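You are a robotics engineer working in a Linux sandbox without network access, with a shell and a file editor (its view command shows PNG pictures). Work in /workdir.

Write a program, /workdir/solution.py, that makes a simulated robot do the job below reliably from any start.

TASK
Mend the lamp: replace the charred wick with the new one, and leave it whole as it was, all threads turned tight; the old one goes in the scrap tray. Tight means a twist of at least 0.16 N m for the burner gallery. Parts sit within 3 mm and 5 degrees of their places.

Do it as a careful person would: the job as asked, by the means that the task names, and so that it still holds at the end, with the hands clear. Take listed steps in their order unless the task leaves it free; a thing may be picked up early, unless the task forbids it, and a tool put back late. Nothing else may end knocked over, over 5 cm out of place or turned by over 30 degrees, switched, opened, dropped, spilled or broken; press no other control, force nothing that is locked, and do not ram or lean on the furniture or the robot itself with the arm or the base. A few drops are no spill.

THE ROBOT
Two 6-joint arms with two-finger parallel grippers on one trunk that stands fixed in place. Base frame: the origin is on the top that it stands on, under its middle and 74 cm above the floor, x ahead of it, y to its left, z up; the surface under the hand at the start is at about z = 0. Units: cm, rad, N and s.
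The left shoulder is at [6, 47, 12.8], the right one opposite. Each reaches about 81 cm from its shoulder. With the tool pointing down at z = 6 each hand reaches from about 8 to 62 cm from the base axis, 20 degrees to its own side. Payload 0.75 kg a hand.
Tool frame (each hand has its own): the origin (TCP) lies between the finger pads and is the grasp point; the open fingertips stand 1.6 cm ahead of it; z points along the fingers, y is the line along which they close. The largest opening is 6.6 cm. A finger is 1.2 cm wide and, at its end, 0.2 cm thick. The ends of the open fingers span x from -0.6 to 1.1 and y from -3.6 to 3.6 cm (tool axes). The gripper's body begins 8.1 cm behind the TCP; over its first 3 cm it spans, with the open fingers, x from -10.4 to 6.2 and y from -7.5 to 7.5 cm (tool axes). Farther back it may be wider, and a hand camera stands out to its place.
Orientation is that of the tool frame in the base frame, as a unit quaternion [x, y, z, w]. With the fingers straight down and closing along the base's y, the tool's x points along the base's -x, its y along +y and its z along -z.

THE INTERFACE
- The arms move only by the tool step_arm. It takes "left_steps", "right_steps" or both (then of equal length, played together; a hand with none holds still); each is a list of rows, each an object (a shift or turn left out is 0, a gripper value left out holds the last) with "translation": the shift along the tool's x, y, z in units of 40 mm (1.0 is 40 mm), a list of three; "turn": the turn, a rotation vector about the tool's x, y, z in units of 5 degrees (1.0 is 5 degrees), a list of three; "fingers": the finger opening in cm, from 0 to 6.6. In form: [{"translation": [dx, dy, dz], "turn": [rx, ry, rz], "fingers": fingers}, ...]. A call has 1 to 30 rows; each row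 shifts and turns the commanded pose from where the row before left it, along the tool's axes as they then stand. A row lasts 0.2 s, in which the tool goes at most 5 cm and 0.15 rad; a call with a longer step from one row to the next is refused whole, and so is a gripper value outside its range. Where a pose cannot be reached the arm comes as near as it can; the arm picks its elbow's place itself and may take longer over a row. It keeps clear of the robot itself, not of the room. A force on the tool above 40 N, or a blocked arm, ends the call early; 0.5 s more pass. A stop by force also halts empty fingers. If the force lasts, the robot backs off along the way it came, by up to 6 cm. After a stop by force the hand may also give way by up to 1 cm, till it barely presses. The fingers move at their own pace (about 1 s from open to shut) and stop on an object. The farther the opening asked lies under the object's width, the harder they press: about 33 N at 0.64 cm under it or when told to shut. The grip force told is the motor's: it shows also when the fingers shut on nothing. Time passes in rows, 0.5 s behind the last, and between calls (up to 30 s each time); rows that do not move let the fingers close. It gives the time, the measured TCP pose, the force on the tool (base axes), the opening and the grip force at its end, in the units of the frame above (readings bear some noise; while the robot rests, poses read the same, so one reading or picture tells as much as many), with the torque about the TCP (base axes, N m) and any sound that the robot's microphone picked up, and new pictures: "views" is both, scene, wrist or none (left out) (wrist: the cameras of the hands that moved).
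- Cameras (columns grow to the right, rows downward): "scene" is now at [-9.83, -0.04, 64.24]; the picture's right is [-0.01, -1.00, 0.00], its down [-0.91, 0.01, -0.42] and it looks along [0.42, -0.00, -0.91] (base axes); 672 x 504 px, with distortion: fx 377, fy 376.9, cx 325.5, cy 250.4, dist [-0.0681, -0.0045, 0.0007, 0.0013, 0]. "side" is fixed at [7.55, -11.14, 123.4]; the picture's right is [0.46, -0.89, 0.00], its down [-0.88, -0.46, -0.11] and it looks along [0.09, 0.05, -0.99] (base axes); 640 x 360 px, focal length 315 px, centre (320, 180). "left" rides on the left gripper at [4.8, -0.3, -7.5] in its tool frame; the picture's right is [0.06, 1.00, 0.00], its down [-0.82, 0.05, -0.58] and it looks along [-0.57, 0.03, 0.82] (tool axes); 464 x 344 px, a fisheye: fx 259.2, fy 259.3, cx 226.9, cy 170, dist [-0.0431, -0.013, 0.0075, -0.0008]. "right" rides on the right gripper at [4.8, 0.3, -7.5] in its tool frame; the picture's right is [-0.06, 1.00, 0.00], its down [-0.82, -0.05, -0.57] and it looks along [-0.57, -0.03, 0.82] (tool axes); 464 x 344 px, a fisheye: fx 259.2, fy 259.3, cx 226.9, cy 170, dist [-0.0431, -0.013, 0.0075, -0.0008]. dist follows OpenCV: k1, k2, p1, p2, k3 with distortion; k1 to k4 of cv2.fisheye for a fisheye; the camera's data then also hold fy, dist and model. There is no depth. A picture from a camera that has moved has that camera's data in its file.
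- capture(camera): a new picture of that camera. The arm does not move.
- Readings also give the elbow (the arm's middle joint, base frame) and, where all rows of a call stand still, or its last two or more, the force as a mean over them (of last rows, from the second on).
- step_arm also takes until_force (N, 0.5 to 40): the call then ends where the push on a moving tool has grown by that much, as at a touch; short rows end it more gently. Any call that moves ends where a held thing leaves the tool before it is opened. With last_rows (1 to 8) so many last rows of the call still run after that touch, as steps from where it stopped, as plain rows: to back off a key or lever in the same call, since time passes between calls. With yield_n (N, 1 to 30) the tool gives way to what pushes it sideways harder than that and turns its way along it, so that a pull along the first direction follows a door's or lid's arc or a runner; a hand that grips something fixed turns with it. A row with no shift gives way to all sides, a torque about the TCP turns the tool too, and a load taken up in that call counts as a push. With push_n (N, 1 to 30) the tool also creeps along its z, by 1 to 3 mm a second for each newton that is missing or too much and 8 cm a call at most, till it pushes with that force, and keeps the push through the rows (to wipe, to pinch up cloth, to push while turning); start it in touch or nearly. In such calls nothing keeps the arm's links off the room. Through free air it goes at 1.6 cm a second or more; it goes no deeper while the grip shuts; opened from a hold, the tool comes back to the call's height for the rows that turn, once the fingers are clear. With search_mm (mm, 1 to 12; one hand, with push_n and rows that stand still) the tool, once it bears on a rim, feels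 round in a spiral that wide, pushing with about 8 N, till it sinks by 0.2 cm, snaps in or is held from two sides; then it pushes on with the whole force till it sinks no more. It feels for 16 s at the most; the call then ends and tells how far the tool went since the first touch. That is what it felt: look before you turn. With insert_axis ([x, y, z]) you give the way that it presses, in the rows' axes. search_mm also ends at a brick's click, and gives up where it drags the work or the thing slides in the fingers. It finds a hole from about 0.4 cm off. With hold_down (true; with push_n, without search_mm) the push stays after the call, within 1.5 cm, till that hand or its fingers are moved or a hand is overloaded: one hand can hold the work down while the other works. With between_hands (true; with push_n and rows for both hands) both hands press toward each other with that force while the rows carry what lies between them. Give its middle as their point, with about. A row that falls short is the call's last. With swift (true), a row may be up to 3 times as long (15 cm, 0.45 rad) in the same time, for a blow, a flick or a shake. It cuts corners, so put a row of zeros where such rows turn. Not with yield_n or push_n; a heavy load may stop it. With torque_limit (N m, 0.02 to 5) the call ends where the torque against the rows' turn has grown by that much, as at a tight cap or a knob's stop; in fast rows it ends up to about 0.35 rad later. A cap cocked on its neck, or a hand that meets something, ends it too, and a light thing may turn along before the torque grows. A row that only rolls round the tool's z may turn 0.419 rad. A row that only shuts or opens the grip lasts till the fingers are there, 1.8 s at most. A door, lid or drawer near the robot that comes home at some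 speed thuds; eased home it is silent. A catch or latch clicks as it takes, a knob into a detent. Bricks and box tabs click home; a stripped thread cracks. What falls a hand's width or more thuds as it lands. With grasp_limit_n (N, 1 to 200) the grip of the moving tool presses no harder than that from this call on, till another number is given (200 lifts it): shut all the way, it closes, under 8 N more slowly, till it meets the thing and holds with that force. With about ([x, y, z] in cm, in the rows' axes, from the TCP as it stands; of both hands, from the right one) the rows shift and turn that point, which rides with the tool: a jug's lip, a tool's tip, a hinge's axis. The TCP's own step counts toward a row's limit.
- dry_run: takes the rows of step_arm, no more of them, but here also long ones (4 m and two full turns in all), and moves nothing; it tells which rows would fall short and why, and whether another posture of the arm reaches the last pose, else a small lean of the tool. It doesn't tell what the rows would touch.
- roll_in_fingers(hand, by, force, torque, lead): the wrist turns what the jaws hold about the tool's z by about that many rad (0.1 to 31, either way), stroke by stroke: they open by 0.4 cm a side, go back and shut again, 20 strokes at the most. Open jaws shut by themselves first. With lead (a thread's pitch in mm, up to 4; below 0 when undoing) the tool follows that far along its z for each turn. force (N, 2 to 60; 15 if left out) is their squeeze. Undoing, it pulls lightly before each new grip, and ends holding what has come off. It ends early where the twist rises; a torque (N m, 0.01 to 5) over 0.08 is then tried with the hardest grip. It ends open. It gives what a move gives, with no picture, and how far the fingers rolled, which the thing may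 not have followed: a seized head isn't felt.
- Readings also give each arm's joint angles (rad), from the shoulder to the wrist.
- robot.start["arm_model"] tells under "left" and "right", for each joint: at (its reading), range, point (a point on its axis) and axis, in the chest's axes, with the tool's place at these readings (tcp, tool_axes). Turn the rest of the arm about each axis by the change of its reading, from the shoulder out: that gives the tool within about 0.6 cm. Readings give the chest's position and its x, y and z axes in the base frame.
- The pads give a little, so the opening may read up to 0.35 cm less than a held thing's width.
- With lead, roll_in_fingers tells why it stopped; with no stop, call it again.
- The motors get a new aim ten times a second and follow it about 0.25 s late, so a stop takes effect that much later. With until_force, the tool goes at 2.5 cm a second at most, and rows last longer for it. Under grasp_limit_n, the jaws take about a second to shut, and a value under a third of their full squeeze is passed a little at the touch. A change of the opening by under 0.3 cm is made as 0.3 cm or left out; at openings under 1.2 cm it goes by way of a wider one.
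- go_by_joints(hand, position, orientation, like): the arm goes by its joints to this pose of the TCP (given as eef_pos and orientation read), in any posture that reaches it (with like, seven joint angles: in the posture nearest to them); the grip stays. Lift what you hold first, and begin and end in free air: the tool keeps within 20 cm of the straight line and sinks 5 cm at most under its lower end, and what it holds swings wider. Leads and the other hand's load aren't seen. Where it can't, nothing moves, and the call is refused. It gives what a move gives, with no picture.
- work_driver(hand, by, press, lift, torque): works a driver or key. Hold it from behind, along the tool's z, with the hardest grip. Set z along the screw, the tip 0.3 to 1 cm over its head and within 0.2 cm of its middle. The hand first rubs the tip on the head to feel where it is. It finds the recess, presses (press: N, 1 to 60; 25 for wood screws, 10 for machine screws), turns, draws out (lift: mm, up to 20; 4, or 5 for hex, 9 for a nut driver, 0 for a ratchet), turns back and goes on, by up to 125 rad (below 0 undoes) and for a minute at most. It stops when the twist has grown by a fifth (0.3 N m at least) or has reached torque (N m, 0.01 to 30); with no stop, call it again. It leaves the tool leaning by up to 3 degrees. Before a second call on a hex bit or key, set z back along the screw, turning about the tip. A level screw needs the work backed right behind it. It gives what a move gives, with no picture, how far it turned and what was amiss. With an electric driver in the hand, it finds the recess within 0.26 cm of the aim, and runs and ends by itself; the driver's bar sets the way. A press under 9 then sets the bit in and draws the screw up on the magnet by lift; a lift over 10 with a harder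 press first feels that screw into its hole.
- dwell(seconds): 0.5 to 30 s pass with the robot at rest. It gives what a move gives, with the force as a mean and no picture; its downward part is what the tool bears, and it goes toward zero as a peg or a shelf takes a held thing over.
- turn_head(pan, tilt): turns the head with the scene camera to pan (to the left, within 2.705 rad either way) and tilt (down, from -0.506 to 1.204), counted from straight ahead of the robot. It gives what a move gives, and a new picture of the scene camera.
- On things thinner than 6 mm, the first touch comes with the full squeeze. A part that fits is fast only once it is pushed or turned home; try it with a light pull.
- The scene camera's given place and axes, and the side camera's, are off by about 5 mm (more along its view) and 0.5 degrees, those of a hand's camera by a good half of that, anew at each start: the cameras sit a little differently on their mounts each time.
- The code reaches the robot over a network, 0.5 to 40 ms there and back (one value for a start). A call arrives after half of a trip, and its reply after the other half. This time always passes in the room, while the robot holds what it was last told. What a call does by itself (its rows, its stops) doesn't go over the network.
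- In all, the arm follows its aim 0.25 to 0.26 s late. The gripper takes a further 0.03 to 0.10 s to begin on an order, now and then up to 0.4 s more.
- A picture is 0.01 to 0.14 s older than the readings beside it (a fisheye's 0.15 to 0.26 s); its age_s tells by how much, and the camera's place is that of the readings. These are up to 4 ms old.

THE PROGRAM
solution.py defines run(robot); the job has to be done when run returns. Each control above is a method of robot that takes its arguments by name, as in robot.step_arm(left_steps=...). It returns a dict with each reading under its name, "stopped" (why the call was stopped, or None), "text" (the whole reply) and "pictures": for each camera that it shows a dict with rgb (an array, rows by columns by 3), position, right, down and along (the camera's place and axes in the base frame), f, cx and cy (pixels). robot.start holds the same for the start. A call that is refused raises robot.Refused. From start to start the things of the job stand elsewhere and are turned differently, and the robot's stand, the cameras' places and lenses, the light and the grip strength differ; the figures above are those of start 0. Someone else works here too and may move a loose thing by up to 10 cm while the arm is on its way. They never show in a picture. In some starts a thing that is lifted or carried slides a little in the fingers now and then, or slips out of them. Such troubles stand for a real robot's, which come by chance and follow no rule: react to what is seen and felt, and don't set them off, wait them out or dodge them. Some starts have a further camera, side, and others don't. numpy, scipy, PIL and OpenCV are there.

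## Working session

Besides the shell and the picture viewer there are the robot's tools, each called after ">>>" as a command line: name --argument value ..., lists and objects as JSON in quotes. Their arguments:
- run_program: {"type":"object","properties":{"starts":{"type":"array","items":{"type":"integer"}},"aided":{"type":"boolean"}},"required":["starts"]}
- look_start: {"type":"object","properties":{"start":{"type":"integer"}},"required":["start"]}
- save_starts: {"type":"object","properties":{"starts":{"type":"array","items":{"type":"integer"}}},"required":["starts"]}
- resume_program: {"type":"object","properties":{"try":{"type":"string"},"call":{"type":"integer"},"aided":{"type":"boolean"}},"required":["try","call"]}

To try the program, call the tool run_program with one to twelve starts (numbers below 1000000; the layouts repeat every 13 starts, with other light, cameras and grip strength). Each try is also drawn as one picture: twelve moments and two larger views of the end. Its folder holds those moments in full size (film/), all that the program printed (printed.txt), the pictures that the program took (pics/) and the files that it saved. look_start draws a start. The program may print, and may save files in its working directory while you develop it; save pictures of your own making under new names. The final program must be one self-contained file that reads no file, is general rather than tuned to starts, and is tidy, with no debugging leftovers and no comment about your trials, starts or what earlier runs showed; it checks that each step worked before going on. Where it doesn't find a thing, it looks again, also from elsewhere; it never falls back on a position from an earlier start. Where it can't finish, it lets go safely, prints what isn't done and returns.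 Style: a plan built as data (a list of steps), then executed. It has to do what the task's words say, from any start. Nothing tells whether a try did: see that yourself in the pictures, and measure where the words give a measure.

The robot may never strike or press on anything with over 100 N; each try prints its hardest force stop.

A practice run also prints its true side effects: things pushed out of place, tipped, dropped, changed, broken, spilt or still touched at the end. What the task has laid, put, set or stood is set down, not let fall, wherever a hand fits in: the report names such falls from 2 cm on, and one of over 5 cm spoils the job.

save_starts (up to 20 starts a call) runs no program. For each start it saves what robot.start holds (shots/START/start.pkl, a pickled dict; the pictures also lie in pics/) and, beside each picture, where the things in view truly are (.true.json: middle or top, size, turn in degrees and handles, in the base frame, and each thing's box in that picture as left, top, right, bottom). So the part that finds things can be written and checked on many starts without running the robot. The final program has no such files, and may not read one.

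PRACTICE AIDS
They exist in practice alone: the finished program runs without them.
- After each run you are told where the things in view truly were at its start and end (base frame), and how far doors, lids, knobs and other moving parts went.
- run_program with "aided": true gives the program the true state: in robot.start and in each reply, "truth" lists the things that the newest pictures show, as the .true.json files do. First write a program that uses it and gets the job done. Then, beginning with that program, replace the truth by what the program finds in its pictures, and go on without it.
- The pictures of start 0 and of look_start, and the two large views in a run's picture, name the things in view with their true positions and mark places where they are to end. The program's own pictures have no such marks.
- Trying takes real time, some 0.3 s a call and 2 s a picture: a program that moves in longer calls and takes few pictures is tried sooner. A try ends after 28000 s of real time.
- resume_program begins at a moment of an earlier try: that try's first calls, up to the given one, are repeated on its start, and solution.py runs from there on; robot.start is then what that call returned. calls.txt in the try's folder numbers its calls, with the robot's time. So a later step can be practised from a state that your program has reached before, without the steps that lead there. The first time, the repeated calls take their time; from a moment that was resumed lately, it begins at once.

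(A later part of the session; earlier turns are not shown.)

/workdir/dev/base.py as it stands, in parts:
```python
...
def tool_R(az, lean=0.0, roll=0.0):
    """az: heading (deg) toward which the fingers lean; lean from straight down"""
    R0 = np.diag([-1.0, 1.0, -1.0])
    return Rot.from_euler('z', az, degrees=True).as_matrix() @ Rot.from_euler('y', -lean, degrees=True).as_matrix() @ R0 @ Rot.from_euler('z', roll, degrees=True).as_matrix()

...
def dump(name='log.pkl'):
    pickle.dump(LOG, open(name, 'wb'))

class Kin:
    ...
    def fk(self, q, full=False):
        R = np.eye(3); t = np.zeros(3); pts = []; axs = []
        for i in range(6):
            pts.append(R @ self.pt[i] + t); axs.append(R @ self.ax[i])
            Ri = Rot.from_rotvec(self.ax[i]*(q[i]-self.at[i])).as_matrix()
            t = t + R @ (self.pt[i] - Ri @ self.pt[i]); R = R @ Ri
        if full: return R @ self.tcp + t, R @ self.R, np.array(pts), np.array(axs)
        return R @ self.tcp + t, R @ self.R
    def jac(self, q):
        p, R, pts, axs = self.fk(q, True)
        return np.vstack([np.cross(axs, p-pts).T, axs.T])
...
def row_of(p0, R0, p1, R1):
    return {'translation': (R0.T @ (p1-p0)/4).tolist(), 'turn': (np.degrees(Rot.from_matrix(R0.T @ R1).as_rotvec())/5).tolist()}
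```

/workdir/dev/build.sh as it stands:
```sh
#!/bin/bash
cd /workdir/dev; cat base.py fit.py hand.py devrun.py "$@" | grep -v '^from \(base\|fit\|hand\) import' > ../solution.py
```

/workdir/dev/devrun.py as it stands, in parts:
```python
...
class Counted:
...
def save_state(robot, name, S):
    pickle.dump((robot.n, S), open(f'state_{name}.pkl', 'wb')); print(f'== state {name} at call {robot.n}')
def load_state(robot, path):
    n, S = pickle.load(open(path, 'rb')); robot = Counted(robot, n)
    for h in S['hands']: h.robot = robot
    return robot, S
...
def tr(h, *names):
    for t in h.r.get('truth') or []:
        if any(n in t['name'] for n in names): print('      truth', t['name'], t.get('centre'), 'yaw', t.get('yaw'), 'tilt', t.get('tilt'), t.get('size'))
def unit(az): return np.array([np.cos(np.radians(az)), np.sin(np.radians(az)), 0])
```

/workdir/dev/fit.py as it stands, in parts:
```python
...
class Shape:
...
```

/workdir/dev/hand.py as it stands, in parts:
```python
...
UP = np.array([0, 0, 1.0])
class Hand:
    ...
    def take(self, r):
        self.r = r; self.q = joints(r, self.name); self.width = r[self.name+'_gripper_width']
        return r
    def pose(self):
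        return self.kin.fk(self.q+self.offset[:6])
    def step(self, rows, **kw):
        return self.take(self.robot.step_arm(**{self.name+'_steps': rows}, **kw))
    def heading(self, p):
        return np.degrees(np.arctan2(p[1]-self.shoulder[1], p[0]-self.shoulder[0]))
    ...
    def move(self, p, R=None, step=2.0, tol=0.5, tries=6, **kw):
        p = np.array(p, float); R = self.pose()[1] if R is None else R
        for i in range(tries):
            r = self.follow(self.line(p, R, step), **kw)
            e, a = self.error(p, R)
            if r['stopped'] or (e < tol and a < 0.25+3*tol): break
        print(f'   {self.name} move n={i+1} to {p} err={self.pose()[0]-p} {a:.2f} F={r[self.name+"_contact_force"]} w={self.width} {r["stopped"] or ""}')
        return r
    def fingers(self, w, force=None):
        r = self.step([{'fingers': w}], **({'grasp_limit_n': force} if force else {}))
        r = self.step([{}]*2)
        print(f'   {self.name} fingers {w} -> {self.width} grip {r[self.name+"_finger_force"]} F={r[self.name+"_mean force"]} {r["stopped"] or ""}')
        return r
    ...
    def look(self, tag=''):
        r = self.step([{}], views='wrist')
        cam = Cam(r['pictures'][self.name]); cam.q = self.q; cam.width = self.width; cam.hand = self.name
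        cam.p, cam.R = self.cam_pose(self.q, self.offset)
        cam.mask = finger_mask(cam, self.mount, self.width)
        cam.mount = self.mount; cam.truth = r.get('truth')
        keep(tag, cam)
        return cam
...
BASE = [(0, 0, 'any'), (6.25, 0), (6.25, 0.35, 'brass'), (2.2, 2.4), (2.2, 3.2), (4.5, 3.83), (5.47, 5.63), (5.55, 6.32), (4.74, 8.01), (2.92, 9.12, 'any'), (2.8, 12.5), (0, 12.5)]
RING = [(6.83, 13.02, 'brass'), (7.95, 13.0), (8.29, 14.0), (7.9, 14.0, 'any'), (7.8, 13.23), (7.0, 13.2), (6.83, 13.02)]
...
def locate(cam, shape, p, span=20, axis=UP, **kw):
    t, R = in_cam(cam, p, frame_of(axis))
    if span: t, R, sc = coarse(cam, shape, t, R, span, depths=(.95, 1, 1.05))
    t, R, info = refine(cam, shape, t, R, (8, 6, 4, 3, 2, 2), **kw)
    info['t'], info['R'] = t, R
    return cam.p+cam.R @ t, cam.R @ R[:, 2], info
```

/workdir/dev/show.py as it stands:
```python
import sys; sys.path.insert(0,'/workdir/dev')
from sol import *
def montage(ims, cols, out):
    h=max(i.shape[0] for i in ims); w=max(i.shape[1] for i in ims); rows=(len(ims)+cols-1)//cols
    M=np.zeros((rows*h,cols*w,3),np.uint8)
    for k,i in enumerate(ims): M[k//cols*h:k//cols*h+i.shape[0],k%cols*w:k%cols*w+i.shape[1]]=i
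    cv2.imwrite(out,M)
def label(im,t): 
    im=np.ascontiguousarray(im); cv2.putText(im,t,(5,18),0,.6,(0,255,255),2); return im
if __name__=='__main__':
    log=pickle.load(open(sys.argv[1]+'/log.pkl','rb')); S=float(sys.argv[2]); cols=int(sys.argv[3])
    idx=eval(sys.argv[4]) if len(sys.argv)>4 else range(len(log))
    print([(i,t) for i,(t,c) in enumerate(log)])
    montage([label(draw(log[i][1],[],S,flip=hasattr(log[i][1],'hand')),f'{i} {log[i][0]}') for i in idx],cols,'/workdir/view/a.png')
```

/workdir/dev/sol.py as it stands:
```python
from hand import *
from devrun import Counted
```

View /workdir/view/a.png

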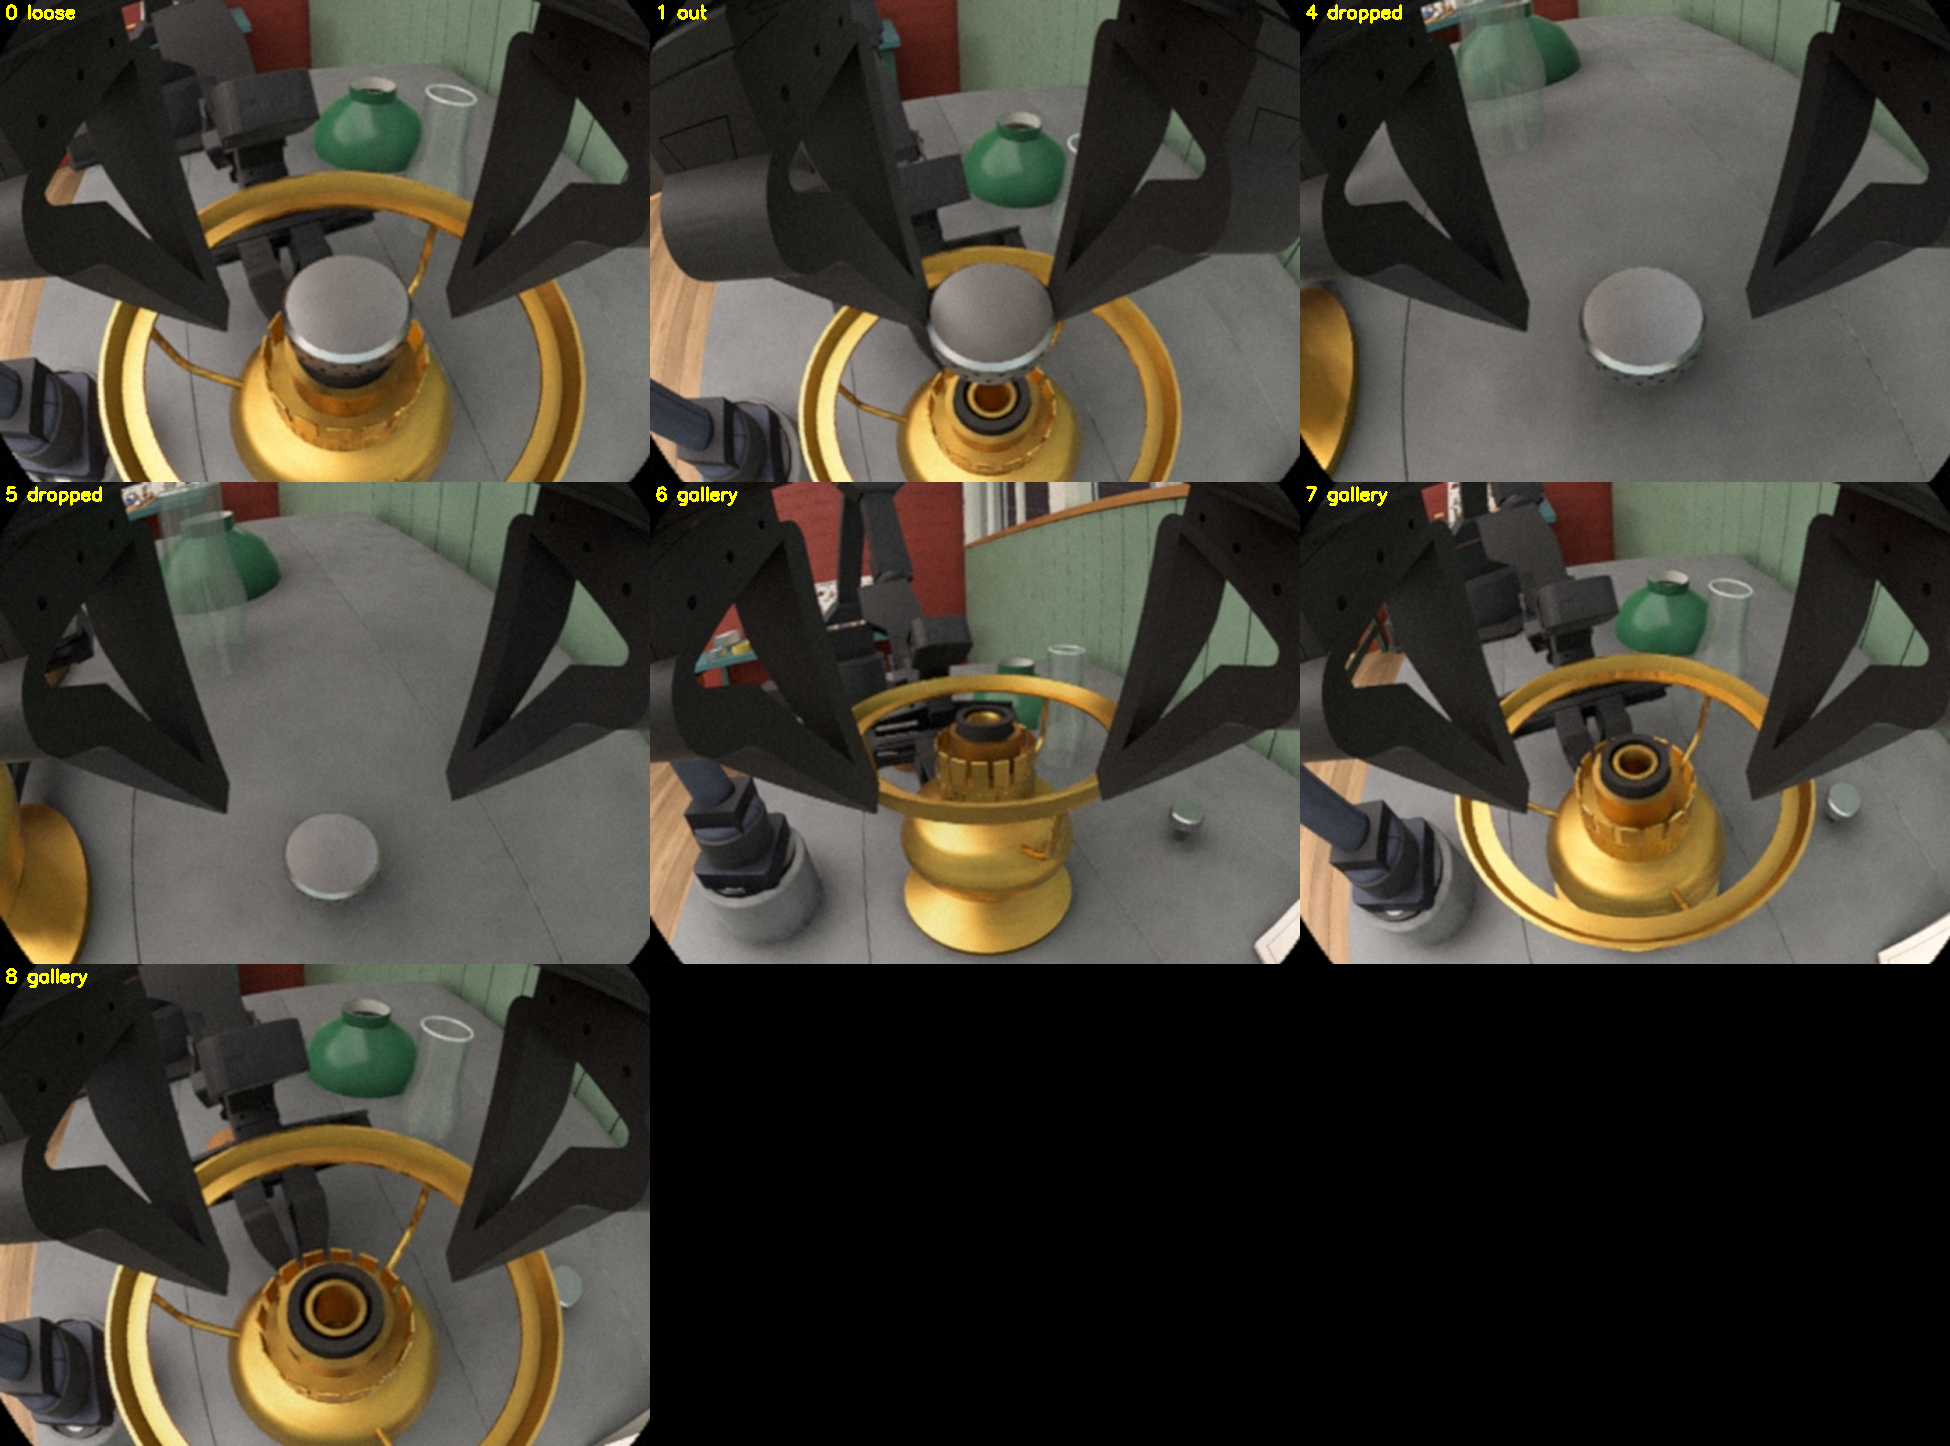

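```bash
cd /workdir && cat > dev/e12.py <<'EOF'
def run(robot):
    robot = Counted(robot)
    H = Hand(robot, 'left'), Hand(robot, 'right'); D = []
    for h in H:
        p = h.shoulder*[1, 1, 0]+unit(-55 if h.name == 'left' else 55)*42+UP*29
        h.move(p, tool_R(h.heading(p), 15), tries=1)
    r = robot.step_arm(left_steps=[{}]*3, right_steps=[{}]*3)
    for h in H: h.take(r); h.cmd = h.q.copy()
    for d in [2]*16+[0]*4+[-2]*20+[0]*4+[6, 6, 6, 6, -6, -6, -6, -6, 20, -20, 20, -20, 0, 0]:
        kw = {}
        for h in H:
            c = h.cmd+d*1e-3; kw[h.name+'_steps'] = [row_of(*h.kin.fk(h.cmd), *h.kin.fk(c)), {}, {}, {}]; h.cmd = c
        r = robot.step_arm(**kw)
        for h in H:
            h.take(r); J = h.kin.jac(h.q); J[:3] /= 100
            D.append((h.name, d, h.cmd, h.q, J.T @ np.r_[r[h.name+'_mean force'], r[h.name+'_torque']], J.T @ np.r_[r[h.name+'_contact_force'], r[h.name+'_torque']]))
    pickle.dump(D, open('ident.pkl', 'wb')); print(r['text'])
EOF
dev/build.sh e12.py
```

```text
(no output)
```

>>> run_program --starts '[0,4,21]' --aided true

```text
start 0: the program ran to its end; ended at 86 s after 61 calls; force stops 0; side effects: none; picture: runs/015_start0/film.png
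truly, at the start (base frame, cm): lamp base middle [17.8, -1.2, 7.0], turned -109.0 degrees; new wick middle [1.2, -15.1, 1.8], turned -102.0 degrees; lamp chimney middle [17.8, -1.2, 17.9], turned -109.0 degrees; lamp shade middle [17.8, -1.2, 17.3], turned -109.0 degrees; flame spreader middle [17.8, -1.2, 13.9], turned -109.0 degrees; scrap top [10.9, -23.5, 0.4], turned -89.0 degrees; leaflet middle [38.3, -39.1, 13.3], turned -102.0 degrees; scrap tray middle [10.9, -23.5, 1.1], turned -89.0 degrees
truly, at the end (base frame, cm): lamp base middle [17.8, -1.2, 7.0], turned -109.0 degrees; new wick middle [1.2, -15.1, 1.8], turned -102.0 degrees; lamp chimney middle [17.8, -1.2, 17.9], turned -109.0 degrees; lamp shade middle [17.8, -1.2, 17.3], turned -109.0 degrees; flame spreader middle [17.8, -1.2, 13.9], turned -109.0 degrees; scrap top [10.9, -23.5, 0.4], turned -89.0 degrees; wooden holder middle [14.5, 20.0, 0.8], turned -121.0 degrees; leaflet middle [38.3, -39.1, 13.3], turned -102.0 degrees; scrap tray middle [10.9, -23.5, 1.1], turned -89.0 degrees
   left move n=1 to [30.1  12.58 29.  ] err=[-0.27 -0.11 -0.52] 1.15 F=[-6.3, 9.2, -6.7] w=6.6 
   right move n=1 to [ 30.1  -12.62  29.  ] err=[ 0.01 -0.06 -0.22] 0.37 F=[-0.2, 0.3, 2.7] w=6.6 
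t: 86.1
left_eef_pos: [30.33, 12.38, 28.34]
left_orientation: [0.464, 0.876, -0.048, 0.118]
left_contact_force: [-1.5, -1.8, -4.0]
left_mean force: [-0.48, -0.87, -4.58]
left_torque: [0.04, 0.14, 0.09]
left_gripper_width: 6.6
left_finger_force: 0.0
left_joint angles: [0.97, 0.059, 0.0, 1.335, -0.024, 1.492, -0.005]
left_elbow: [10.4, 40.6, 42.41]
right_eef_pos: [30.28, -12.45, 28.75]
right_orientation: [-0.463, 0.877, 0.055, 0.114]
right_contact_force: [-2.3, -2.3, -5.5]
right_mean force: [-2.25, -1.93, -5.04]
right_torque: [0.1, 0.07, -0.06]
right_gripper_width: 6.6
right_finger_force: 0.1
right_joint angles: [0.96, 0.059, 0.0, 1.321, -0.005, 1.506, -0.012]
right_elbow: [10.4, -40.68, 42.4]
left joints allow a turn about the tool's z of: [2.967, -2.967]
right joints allow a turn about the tool's z of: [2.967, -2.967]
chest position: [0.01, -0.02, 12.8]
chest axes: [[1.0, 0.0, 0.0], [0.0, 1.0, 0.0], [0.0, 0.0, 1.0]]
head pan, tilt: [-0.007, 1.141]

start 4: the program ran to its end; ended at 85 s after 61 calls; force stops 0; side effects: none; picture: runs/015_start4/film.png
truly, at the start (base frame, cm): lamp base middle [17.7, 0.9, 7.0], turned -81.0 degrees; new wick middle [2.1, -14.4, 1.8], turned -80.0 degrees; lamp chimney middle [17.7, 0.9, 17.9], turned -81.0 degrees; lamp shade middle [17.7, 0.9, 17.3], turned -81.0 degrees; burner gallery middle [17.7, 0.9, 11.2], turned -81.0 degrees; flame spreader middle [17.7, 0.9, 13.9], turned -81.0 degrees; scrap top [21.6, -20.9, 0.4], turned -111.0 degrees; leaflet middle [43.4, -36.0, 13.3], turned -90.0 degrees; scrap tray middle [21.6, -20.9, 1.1], turned -111.0 degrees; wooden holder middle [15.3, 20.1, 0.8], turned -70.0 degrees
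truly, at the end (base frame, cm): lamp base middle [17.7, 0.9, 7.0], turned -81.0 degrees; new wick middle [2.1, -14.4, 1.8], turned -80.0 degrees; lamp chimney middle [17.7, 0.9, 17.9], turned -81.0 degrees; lamp shade middle [17.7, 0.9, 17.3], turned -81.0 degrees; burner gallery middle [17.7, 0.9, 11.2], turned -81.0 degrees; flame spreader middle [17.7, 0.9, 13.9], turned -81.0 degrees; scrap top [21.6, -20.9, 0.4], turned -111.0 degrees; scrap tray middle [21.6, -20.9, 1.1], turned -111.0 degrees; wooden holder middle [15.3, 20.1, 0.8], turned -70.0 degrees; leaflet middle [43.4, -36.0, 13.3], turned -90.0 degrees
   left move n=1 to [30.07 12.59 29.  ] err=[-0.07 -0.01 -0.32] 0.58 F=[5.3, -9.7, 5.6] w=6.59 
   right move n=1 to [ 30.07 -12.61  29.  ] err=[-0.03 -0.01  0.02] 0.44 F=[2.4, 0.7, 4.6] w=6.59 
t: 84.9
left_eef_pos: [30.41, 12.96, 29.1]
left_orientation: [0.458, 0.878, -0.058, 0.122]
left_contact_force: [1.2, -2.0, -1.7]
left_mean force: [0.78, -2.12, -2.73]
left_torque: [0.06, 0.11, 0.01]
left_gripper_width: 6.59
left_finger_force: 0.0
left_joint angles: [0.951, 0.038, 0.0, 1.337, -0.007, 1.496, -0.012]
left_elbow: [10.1, 41.18, 42.6]
right_eef_pos: [30.18, -12.44, 28.41]
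right_orientation: [-0.461, 0.879, 0.056, 0.112]
right_contact_force: [-0.4, 1.0, -4.8]
right_mean force: [-0.79, 0.69, -4.69]
right_torque: [0.03, 0.08, -0.13]
right_gripper_width: 6.59
right_finger_force: 0.2
right_joint angles: [0.963, 0.059, 0.0, 1.333, -0.005, 1.499, -0.003]
right_elbow: [10.4, -40.7, 42.4]
left joints allow a turn about the tool's z of: [2.967, -2.967]
right joints allow a turn about the tool's z of: [2.967, -2.967]
chest position: [-0.02, -0.01, 12.81]
chest axes: [[1.0, 0.0, 0.0], [0.0, 1.0, 0.0], [0.0, 0.0, 1.0]]
head pan, tilt: [0.094, 1.136]

start 21: the program ran to its end; ended at 82 s after 61 calls; force stops 0; side effects: none; picture: runs/015_start21/film.png
truly, at the start (base frame, cm): lamp base middle [17.4, 2.5, 7.0], turned -109.0 degrees; new wick middle [-2.7, -14.2, 1.8], turned -124.0 degrees; lamp chimney middle [17.4, 2.5, 17.9], turned -109.0 degrees; lamp shade middle [17.4, 2.5, 17.3], turned -109.0 degrees; burner gallery middle [17.4, 2.5, 11.2], turned -109.0 degrees; flame spreader middle [17.4, 2.5, 13.9], turned -109.0 degrees; scrap top [19.4, -19.3, 0.4], turned -76.0 degrees; scrap tray middle [19.4, -19.3, 1.1], turned -76.0 degrees; leaflet middle [40.7, -38.4, 13.3], turned -96.0 degrees; wooden holder middle [-3.2, 15.0, 0.8], turned -65.0 degrees
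truly, at the end (base frame, cm): lamp base middle [17.4, 2.5, 7.0], turned -109.0 degrees; new wick middle [-2.7, -14.2, 1.8], turned -124.0 degrees; lamp chimney middle [17.4, 2.5, 17.9], turned -109.0 degrees; lamp shade middle [17.4, 2.5, 17.3], turned -109.0 degrees; burner gallery middle [17.4, 2.5, 11.2], turned -109.0 degrees; flame spreader middle [17.4, 2.5, 13.9], turned -109.0 degrees; scrap top [19.4, -19.3, 0.4], turned -76.0 degrees; scrap tray middle [19.4, -19.3, 1.1], turned -76.0 degrees; leaflet middle [40.7, -38.4, 13.3], turned -96.0 degrees; wooden holder middle [-3.2, 15.0, 0.8], turned -65.0 degrees
   left move n=1 to [30.09 12.59 29.  ] err=[-0.04 -0.06 -0.24] 0.40 F=[6.8, -10.9, 6.9] w=6.59 
   right move n=1 to [ 30.09 -12.61  29.  ] err=[-0.02  0.07 -0.48] 0.57 F=[6.0, 9.5, 5.0] w=6.59 
t: 82.3
left_eef_pos: [30.42, 13.17, 29.03]
left_orientation: [0.457, 0.879, -0.06, 0.12]
left_contact_force: [-1.3, 1.1, -4.1]
left_mean force: [-1.47, 0.49, -5.26]
left_torque: [-0.12, -0.08, 0.1]
left_gripper_width: 6.59
left_finger_force: 0.0
left_joint angles: [0.946, 0.033, 0.0, 1.346, -0.002, 1.494, -0.014]
left_elbow: [10.1, 41.4, 42.59]
right_eef_pos: [30.36, -12.9, 28.9]
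right_orientation: [-0.459, 0.879, 0.058, 0.12]
right_contact_force: [0.0, 0.8, -2.3]
right_mean force: [0.48, 1.63, -3.11]
right_torque: [-0.02, 0.1, 0.03]
right_gripper_width: 6.59
right_finger_force: 0.1
right_joint angles: [0.953, 0.042, 0.0, 1.34, -0.005, 1.494, -0.009]
right_elbow: [10.2, -41.1, 42.49]
left joints allow a turn about the tool's z of: [2.967, -2.967]
right joints allow a turn about the tool's z of: [2.967, -2.967]
chest position: [0.0, -0.01, 12.8]
chest axes: [[1.0, 0.0, 0.0], [0.0, 1.0, 0.0], [0.0, 0.0, 1.0]]
head pan, tilt: [-0.297, 1.072]
```

```bash
cd /workdir && python3 -c "import matplotlib; print(matplotlib.__version__)"; cat > /tmp/p.py <<'EOF'
import pickle, numpy as np, cv2
np.set_printoptions(precision=2, suppress=True, linewidth=200)
im=np.full((1320,1980,3),255,np.uint8); row=0
for s in (0,4,21):
    D=pickle.load(open(f'/workdir/runs/015_start{s}/ident.pkl','rb'))
    for n in ('left','right'):
        d=[x for x in D if x[0]==n]; c=np.array([x[2] for x in d]); q=np.array([x[3] for x in d]); t=np.array([x[4] for x in d])
        e=c-q; K=[];F=[];res=[]
        for j in range(6):
            a=np.polyfit(e[:,j],t[:,j],1); K.append(-a[0]); res.append(np.std(t[:,j]-np.polyval(a,e[:,j])))
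            F.append((np.mean(e[11:16,j])-np.mean(e[34:40,j]))/2*1e3)
            X=lambda k: int(j*330+10+k*5.3); Y=lambda v:int(row*220+110-v*1e3*3.6)
            for arr,col in ((c[:,j]-c[0,j]-.012,(0,0,0)),(q[:,j]-c[0,j]-.012,(255,0,0)),(t[:,j]/a[0],(0,0,255)),(e[:,j]-e[:,j].mean(),(0,160,0))):
                cv2.polylines(im,[np.array([[X(k),Y(v)] for k,v in enumerate(arr)])],False,col,1,cv2.LINE_AA)
        print(s,n,'K',np.array(K),'play',np.array(F),'fric',np.array(K)*F/1e3,'res',np.array(res),'mid',(t[11:16].mean(0)+t[34:40].mean(0))/2); row+=1
cv2.imwrite('/workdir/view/a.png',im)
EOF
python3 /tmp/p.py
```

```text
0 left K [ 51.88 130.45  98.65  46.87  92.29  22.49] play [2.58 9.1  4.33 4.37 2.67 1.78] fric [0.13 1.19 0.43 0.2  0.25 0.04] res [0.16 0.58 1.44 0.14 0.8  0.08] mid [-0.01  0.26  0.02 -0.03 -0.08  0.01]
0 right K [ 51.   139.62  63.3   47.82  96.45  17.76] play [ 4.82  6.85  7.17  2.15 -0.5   0.95] fric [ 0.25  0.96  0.45  0.1  -0.05  0.02] res [0.15 0.46 1.17 0.16 0.41 0.07] mid [ 0.    0.08 -0.28 -0.03 -0.26 -0.02]
4 left K [ 70.19 137.69  51.95  41.67 141.14  21.18] play [ 4.2   6.92  7.25  1.72 -0.53  1.37] fric [ 0.29  0.95  0.38  0.07 -0.08  0.03] res [0.11 0.44 1.18 0.17 0.55 0.07] mid [-0.01  0.32 -0.06 -0.02 -0.2  -0.01]
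4 right K [ 57.25 164.02 163.64  51.09  86.77  20.82] play [4.87 8.   6.53 3.43 1.7  2.7 ] fric [0.28 1.31 1.07 0.18 0.15 0.06] res [0.12 0.35 0.93 0.17 0.41 0.07] mid [ 0.03  0.38  0.19  0.03 -0.05 -0.01]
21 left K [ 51.99 136.97 126.92  40.74 116.24  12.46] play [2.72 7.38 8.07 3.82 0.88 0.7 ] fric [0.14 1.01 1.02 0.16 0.1  0.01] res [0.15 0.74 1.11 0.12 0.64 0.07] mid [-0.03  0.03 -0.52 -0.01 -0.39  0.  ]
21 right K [ 62.45 131.57 114.04  39.48  75.78  12.96] play [4.32 9.2  3.93 3.77 3.38 1.4 ] fric [0.27 1.21 0.45 0.15 0.26 0.02] res [0.13 0.47 1.12 0.16 0.64 0.08] mid [ 0.03  0.27 -0.08  0.03 -0.18  0.02]Traceback (most recent call last):
  File "<string>", line 1, in <module>
    import matplotlib; print(matplotlib.__version__)
    ^^^^^^^^^^^^^^^^^
ModuleNotFoundError: No module named 'matplotlib'
```

View /workdir/view/a.png

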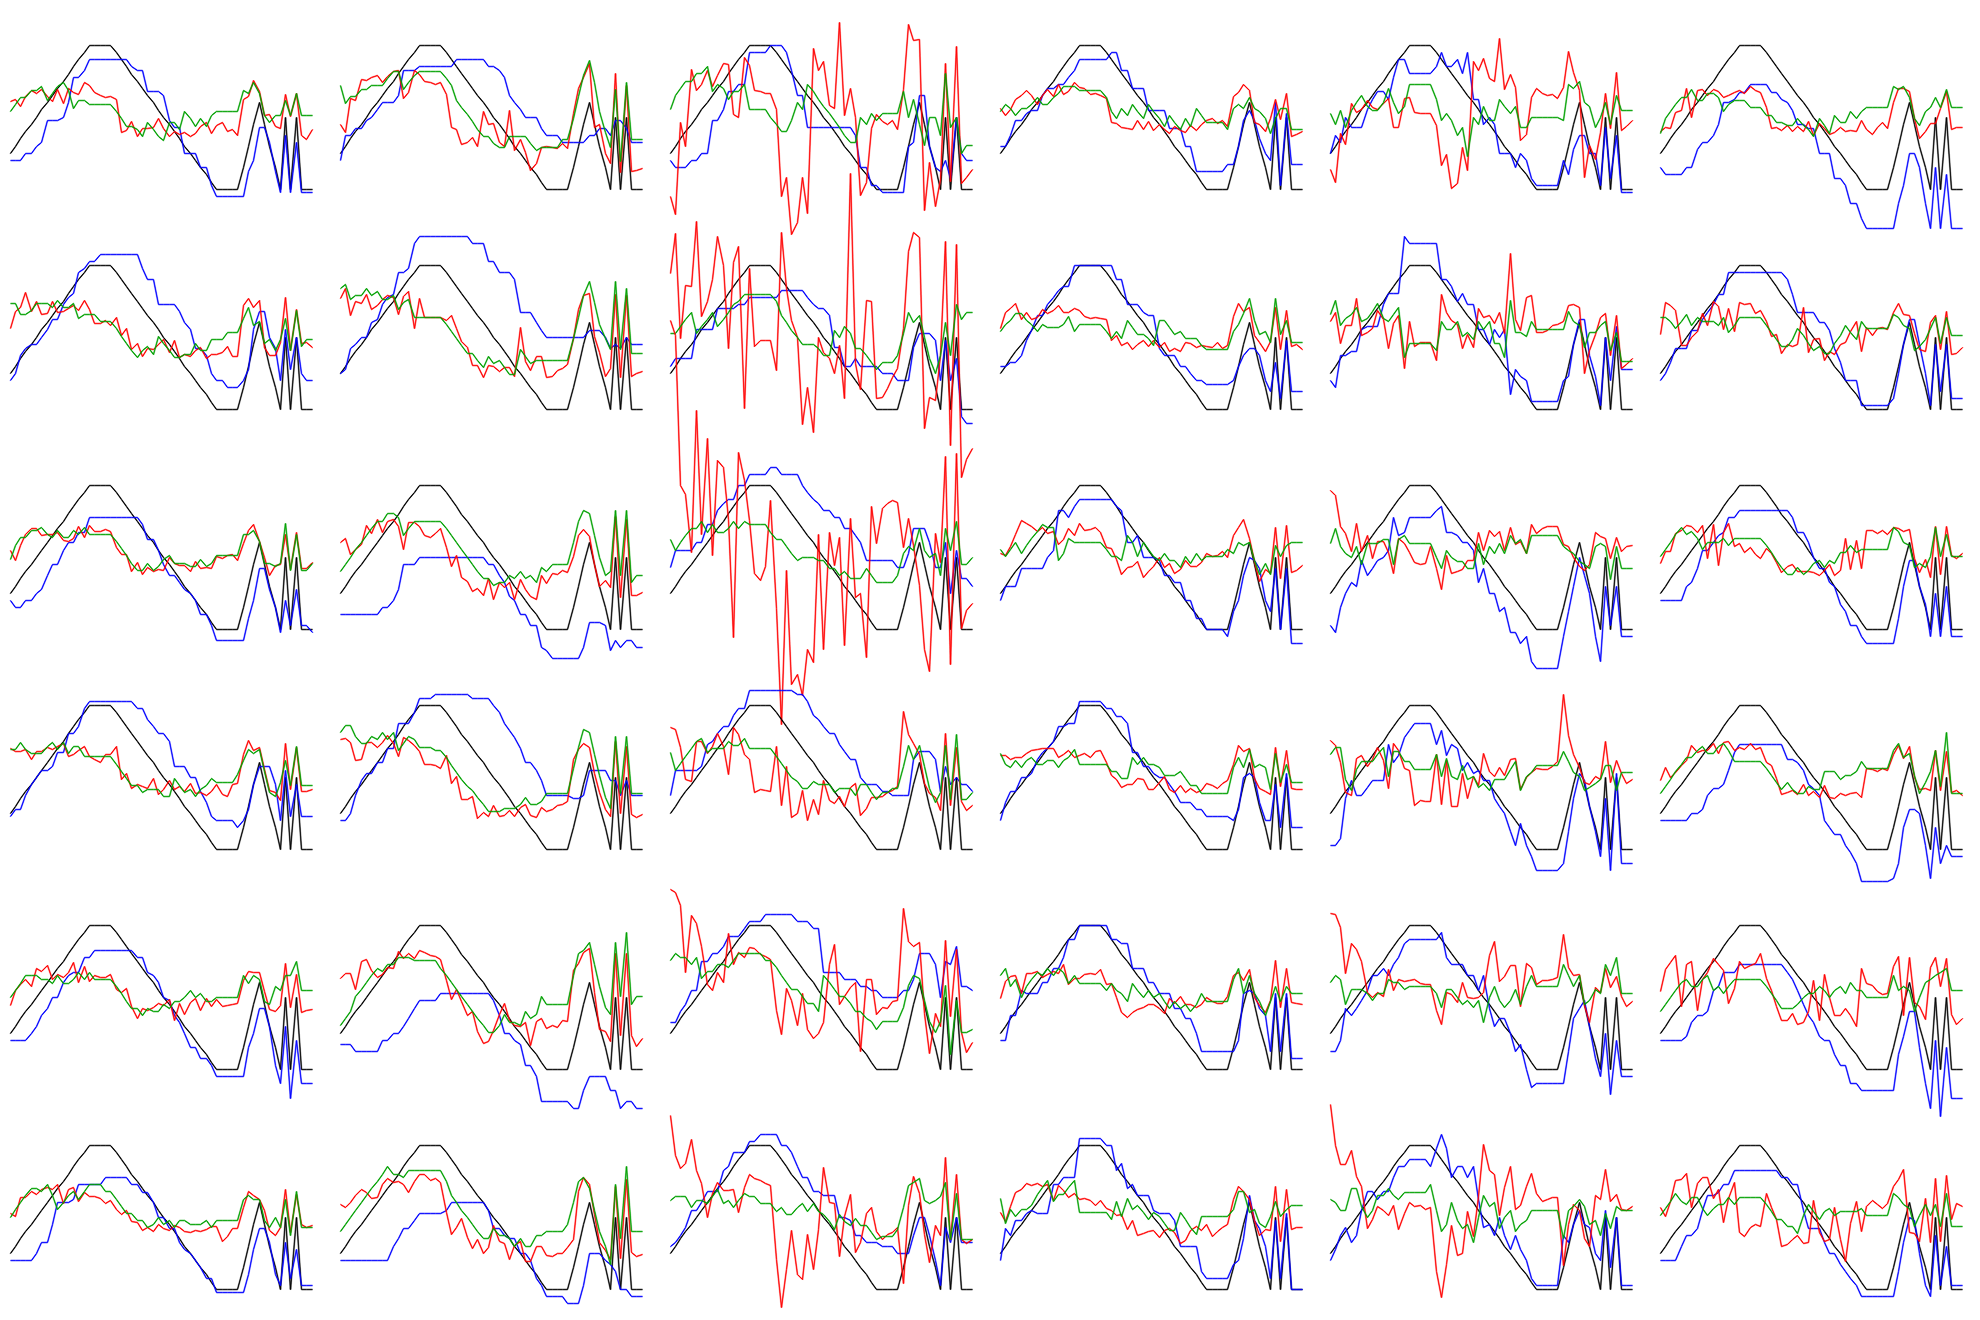

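```bash
cd /workdir && cat > dev/e13.py <<'EOF'
BARE = Shape(BASE, RING)
def run(robot):
    robot, S = load_state(robot, '/workdir/runs/014_start0/state_gallery.pkl')
    L, Rt = S['hands']; lamp = S['lamp']; p = S['p']
    try:
        h = Rt; az = h.heading(lamp); R = tool_R(az, 0)
        p, ax, info = locate(h.look('pre'), BARE, lamp, 10); print('lamp', p+13*ax, ax[:2]*57.3, info['n'], info['share'])
        p = p+13*ax-13*UP; S['p'] = p
        h.move(p+UP*15.5, R, tol=.1); h.move(p+UP*11.6, R, tol=.08, step=.6)
        h.look('at'); tr(h, 'gallery', 'base')
        save_state(robot, 'at', S)
        h.fingers(0, 200); h.look('shut'); tr(h, 'gallery', 'base')
        for k in range(6):
            r = h.take(robot.roll_in_fingers(hand='right', by=-3.14, force=25, lead=-2, torque=1.0))
            print(h.pose()[0], np.degrees(h.q), h.width, r['right_contact_force'], r['right_torque'], r['left_contact_force'])
            h.look('roll'); tr(h, 'gallery', 'base')
            if h.width < 6: break
        print([k for k in r if not k.startswith(('left', 'right'))])
        save_state(robot, 'off', S)
    finally:
        dump()
EOF
dev/build.sh e13.py
```

```text
(no output)
```

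>>> resume_program --try "014_start0" --call 217 --aided true

```text
start 0: the program ran to its end; ended at 454 s after 23 calls; force stops 0; side effects: ol gallery is still touched; picture: runs/016_start0/film.png
truly, at the start (base frame, cm): lamp base middle [17.8, -1.2, 7.0], turned -109.0 degrees; new wick middle [1.2, -15.1, 1.8], turned -102.0 degrees; lamp chimney middle [17.8, -1.2, 17.9], turned -109.0 degrees; lamp shade middle [17.8, -1.2, 17.3], turned -109.0 degrees; flame spreader middle [17.8, -1.2, 13.9], turned -109.0 degrees; scrap top [10.9, -23.5, 0.4], turned -89.0 degrees; leaflet middle [38.3, -39.1, 13.3], turned -102.0 degrees; scrap tray middle [10.9, -23.5, 1.1], turned -89.0 degrees
truly, at the end (base frame, cm): lamp base middle [18.2, -1.7, 7.0], turned -108.0 degrees; new wick middle [1.2, -15.1, 1.8], turned -102.0 degrees; lamp chimney middle [32.0, 15.7, 6.8], turned -85.0 degrees; lamp shade middle [32.1, 31.9, 4.1], turned -63.0 degrees; burner gallery middle [18.2, -1.7, 11.4], turned 177.0 degrees; flame spreader middle [35.9, -2.8, 1.7], turned -113.0 degrees; charred wick middle [18.1, -1.7, 12.2], turned -108.0 degrees; scrap top [10.9, -23.5, 0.4], turned -89.0 degrees; wooden holder middle [14.5, 20.0, 0.8], turned -121.0 degrees; scrap tray middle [10.9, -23.5, 1.1], turned -89.0 degrees; leaflet middle [38.3, -39.1, 13.3], turned -102.0 degrees
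lamp [17.63 -1.67 12.99] [-0.18  1.03] 165 0.953757225433526
   right move n=6 to [17.63 -1.67 15.49] err=[-0.08  0.05  0.1 ] 0.28 F=[-2.5, -7.8, -0.1] w=6.58 
   right move n=6 to [17.63 -1.67 11.59] err=[-0.04  0.06  0.11] 0.30 F=[3.0, 11.5, -1.1] w=6.58 
      truth lamp base [17.8, -1.7, 7.0] yaw -112.0 tilt 0 [16.5, 16.5, 14.0]
      truth burner gallery [17.8, -1.7, 11.2] yaw -112.0 tilt 0 [5.8, 5.8, 4.0]
== state at at call 231
   right fingers 0 -> 5.55 grip 32.6 F=[2.8, 6.26, -0.01] 
      truth lamp base [17.8, -1.7, 7.0] yaw -112.0 tilt 0 [16.5, 16.5, 14.0]
      truth burner gallery [17.8, -1.7, 11.2] yaw -112.0 tilt 0 [5.8, 5.8, 4.0]
   [235] roll_in_fingers {'hand': 'right', 'by': -3.14, 'force': 25, 'lead': -2, 'torque': 1.0} | t: 371.7 / fingers rolled: -3.142 / strokes: 4
[18.08 -1.4  11.42] [  77.98   23.72   79.3    -4.18   72.42 -139.92] 6.58 [0.0, -0.9, -0.7] [0.06, -0.05, 0.03] [1.1, -0.5, -1.6]
      truth lamp base [17.8, -1.7, 7.0] yaw -112.0 tilt 0 [16.5, 16.5, 14.0]
      truth burner gallery [17.8, -1.7, 11.3] yaw 66.0 tilt 0 [5.8, 5.8, 4.0]
   [237] roll_in_fingers {'hand': 'right', 'by': -3.14, 'force': 25, 'lead': -2, 'torque': 1.0} | t: 398.7 / stopped: the force on the tool changed by as much as was asked; the commanded pose is now the measured one / fingers rolled: 0.0 / strokes: 0
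[18.08 -1.39 14.5 ] [ 78.21  22.57  75.17  -4.7   77.58 -61.31] 6.58 [0.2, -0.6, -0.1] [0.07, -0.1, 0.01] [0.7, -0.7, -1.1]
      truth lamp base [17.8, -1.7, 7.0] yaw -112.0 tilt 0 [16.5, 16.5, 14.0]
      truth burner gallery [17.8, -1.7, 11.3] yaw 44.0 tilt 0 [5.8, 5.8, 4.0]
   [239] roll_in_fingers {'hand': 'right', 'by': -3.14, 'force': 25, 'lead': -2, 'torque': 1.0} | t: 453.1 / fingers rolled: -2.531 / strokes: 6 / stopped: the arm has no room for the strokes
[17.47 -1.84 14.43] [  79.18   22.     76.2    -5.61   77.98 -175.1 ] 4.69 [1.9, 3.1, 0.1] [0.11, 0.19, -0.02] [0.3, -0.4, 0.1]
      truth lamp base [18.2, -1.7, 7.0] yaw -108.0 tilt 0 [16.5, 16.5, 14.0]
      truth burner gallery [18.2, -1.7, 11.4] yaw 177.0 tilt 0 [5.8, 5.8, 4.0]
['stopped', 'text', 't', 'chest position', 'chest axes', 'head pan, tilt', 'fingers rolled', 'strokes', 'truth', 'pictures']
== state off at call 240
```

```bash
cd /workdir && cat runs/016_start0/printed.txt | cut -c1-450 | head -52; python3 dev/show.py runs/016_start0 1.0 4
```

```text
lamp [17.63 -1.67 12.99] [-0.18  1.03] 165 0.953757225433526
   right move n=6 to [17.63 -1.67 15.49] err=[-0.08  0.05  0.1 ] 0.28 F=[-2.5, -7.8, -0.1] w=6.58 
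   right move n=6 to [17.63 -1.67 11.59] err=[-0.04  0.06  0.11] 0.30 F=[3.0, 11.5, -1.1] w=6.58 
      truth lamp base [17.8, -1.7, 7.0] yaw -112.0 tilt 0 [16.5, 16.5, 14.0]
      truth burner gallery [17.8, -1.7, 11.2] yaw -112.0 tilt 0 [5.8, 5.8, 4.0]
== state at at call 231
   right fingers 0 -> 5.55 grip 32.6 F=[2.8, 6.26, -0.01] 
      truth lamp base [17.8, -1.7, 7.0] yaw -112.0 tilt 0 [16.5, 16.5, 14.0]
      truth burner gallery [17.8, -1.7, 11.2] yaw -112.0 tilt 0 [5.8, 5.8, 4.0]
   [235] roll_in_fingers {'hand': 'right', 'by': -3.14, 'force': 25, 'lead': -2, 'torque': 1.0} | t: 371.7 / fingers rolled: -3.142 / strokes: 4
[18.08 -1.4  11.42] [  77.98   23.72   79.3    -4.18   72.42 -139.92] 6.58 [0.0, -0.9, -0.7] [0.06, -0.05, 0.03] [1.1, -0.5, -1.6]
      truth lamp base [17.8, -1.7, 7.0] yaw -112.0 tilt 0 [16.5, 16.5, 14.0]
      truth burner gallery [17.8, -1.7, 11.3] yaw 66.0 tilt 0 [5.8, 5.8, 4.0]
   [237] roll_in_fingers {'hand': 'right', 'by': -3.14, 'force': 25, 'lead': -2, 'torque': 1.0} | t: 398.7 / stopped: the force on the tool changed by as much as was asked; the commanded pose is now the measured one / fingers rolled: 0.0 / strokes: 0
[18.08 -1.39 14.5 ] [ 78.21  22.57  75.17  -4.7   77.58 -61.31] 6.58 [0.2, -0.6, -0.1] [0.07, -0.1, 0.01] [0.7, -0.7, -1.1]
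      truth lamp base [17.8, -1.7, 7.0] yaw -112.0 tilt 0 [16.5, 16.5, 14.0]
      truth burner gallery [17.8, -1.7, 11.3] yaw 44.0 tilt 0 [5.8, 5.8, 4.0]
   [239] roll_in_fingers {'hand': 'right', 'by': -3.14, 'force': 25, 'lead': -2, 'torque': 1.0} | t: 453.1 / fingers rolled: -2.531 / strokes: 6 / stopped: the arm has no room for the strokes
[17.47 -1.84 14.43] [  79.18   22.     76.2    -5.61   77.98 -175.1 ] 4.69 [1.9, 3.1, 0.1] [0.11, 0.19, -0.02] [0.3, -0.4, 0.1]
      truth lamp base [18.2, -1.7, 7.0] yaw -108.0 tilt 0 [16.5, 16.5, 14.0]
      truth burner gallery [18.2, -1.7, 11.4] yaw 177.0 tilt 0 [5.8, 5.8, 4.0]
['stopped', 'text', 't', 'chest position', 'chest axes', 'head pan, tilt', 'fingers rolled', 'strokes', 'truth', 'pictures']
== state off at call 240
[(0, 'pre'), (1, 'at'), (2, 'shut'), (3, 'roll'), (4, 'roll'), (5, 'roll')]
```

View /workdir/view/a.png

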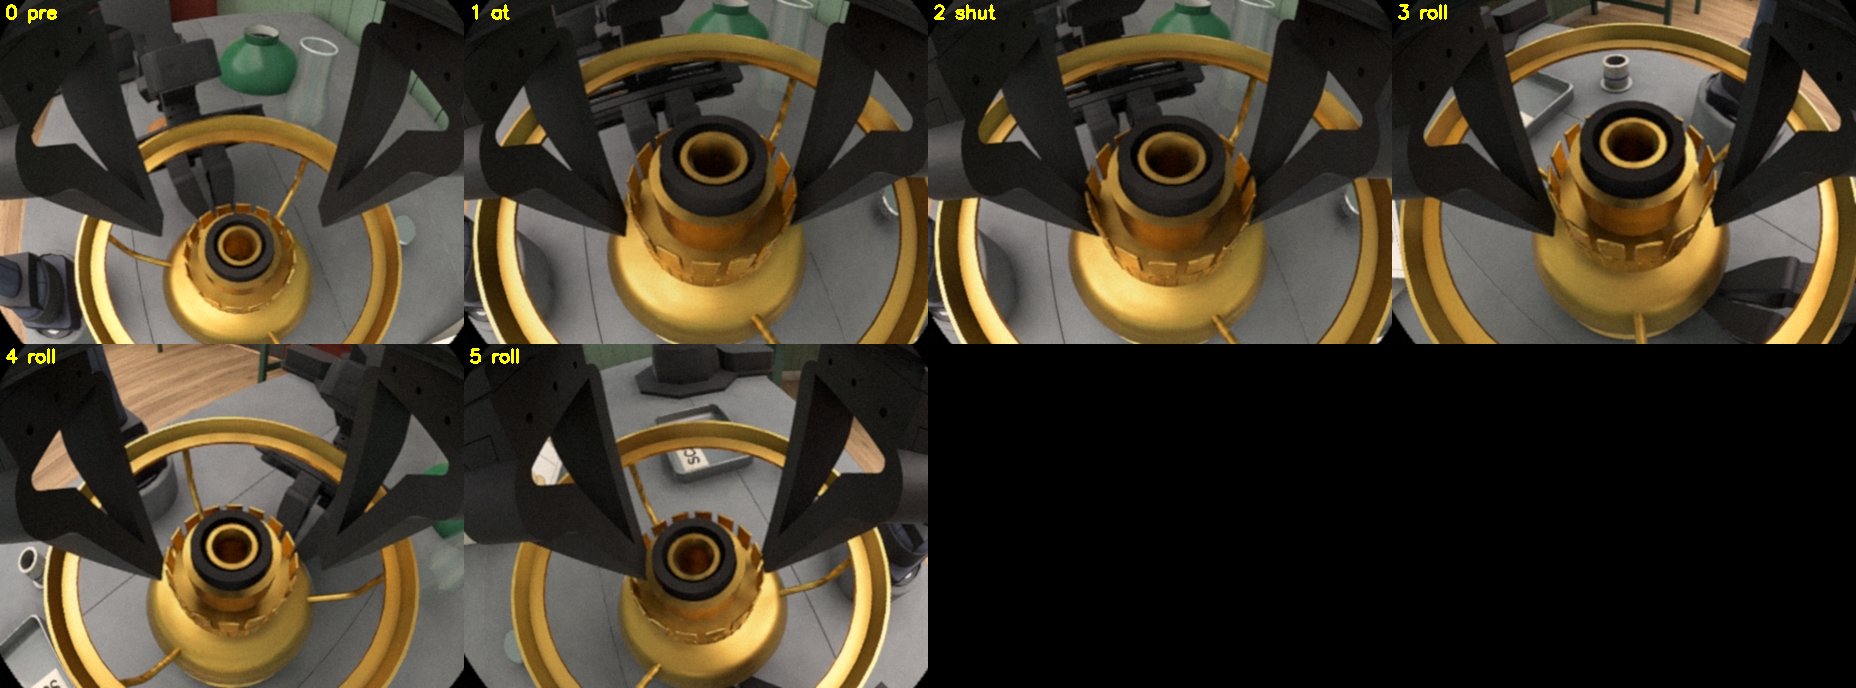

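```bash
cd /workdir && cat > dev/e14.py <<'EOF'
BARE = Shape(BASE, RING)
def roll(h, deg, dz=0, **kw):
    n = int(np.ceil(abs(deg)/8))
    h.step([{'translation': [0, 0, -dz/4/n], 'turn': [0, 0, deg/5/n]}]*n+[{}]*2, **kw)
def rep(h, tag):
    r = h.r
    print(tag, h.pose()[0], 'j6 %.0f' % np.degrees(h.q[5]), h.width, 'F', r['right_mean force'], 'T', r['right_torque'][2], 'LF', r['left_mean force'], r['stopped'] or '', [(t['centre'], t['yaw'], t['tilt']) for t in r.get('truth', []) if t['name'] in ('burner gallery', 'lamp base')])
def run(robot):
    robot, S = load_state(robot, '/workdir/runs/016_start0/state_at.pkl')
    L, Rt = S['hands']; lamp = S['lamp']; p = S['p']
    try:
        h = Rt
        h.step([{}]*2, views='wrist'); rep(h, 'start')
        for stroke in range(3):
            R = h.pose()[1]; h.move(p+UP*15.5, R, tol=.2)
            roll(h, 150-np.degrees(h.q[5])-100); roll(h, 150-np.degrees(h.q[5]))
            R = tool_R(h.heading(p), 0, 150)
            p, ax, info = locate(h.look('pre'), BARE, p, 10); print('lamp', p+13*ax, ax[:2]*57.3, info['n'], info['share'])
            p = p+13*ax-13*UP
            h.move(p+UP*15, R, tol=.1); h.move(p+UP*11.8, R, tol=.08, step=.6)
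            h.fingers(0, 200)
            for k, d in enumerate([5, 5, 5, 15, 60, 70, 70, 70] if stroke == 0 else [75]*4):
                roll(h, -d, d/360*.28, views='wrist'); rep(h, f'{stroke}.{k}')
            h.step([{'translation': [0, 0, -.4/4]}]*2+[{}]*2, views='wrist'); rep(h, 'pull'); h.look('pull')
            save_state(robot, f'stroke{stroke}', S)
            z = [t['centre'][2] for t in h.r['truth'] if t['name'] in ('lamp base', 'burner gallery')]
            if abs(z[0]-z[1]) > 4.2+(stroke+1)*.26+.15: break
            h.step([{'translation': [0, 0, .4/4]}]*2+[{}]*2, views='wrist'); rep(h, 'back')
            h.fingers(6.6)
    finally:
        dump()
EOF
dev/build.sh e14.py
```

```text
(no output)
```

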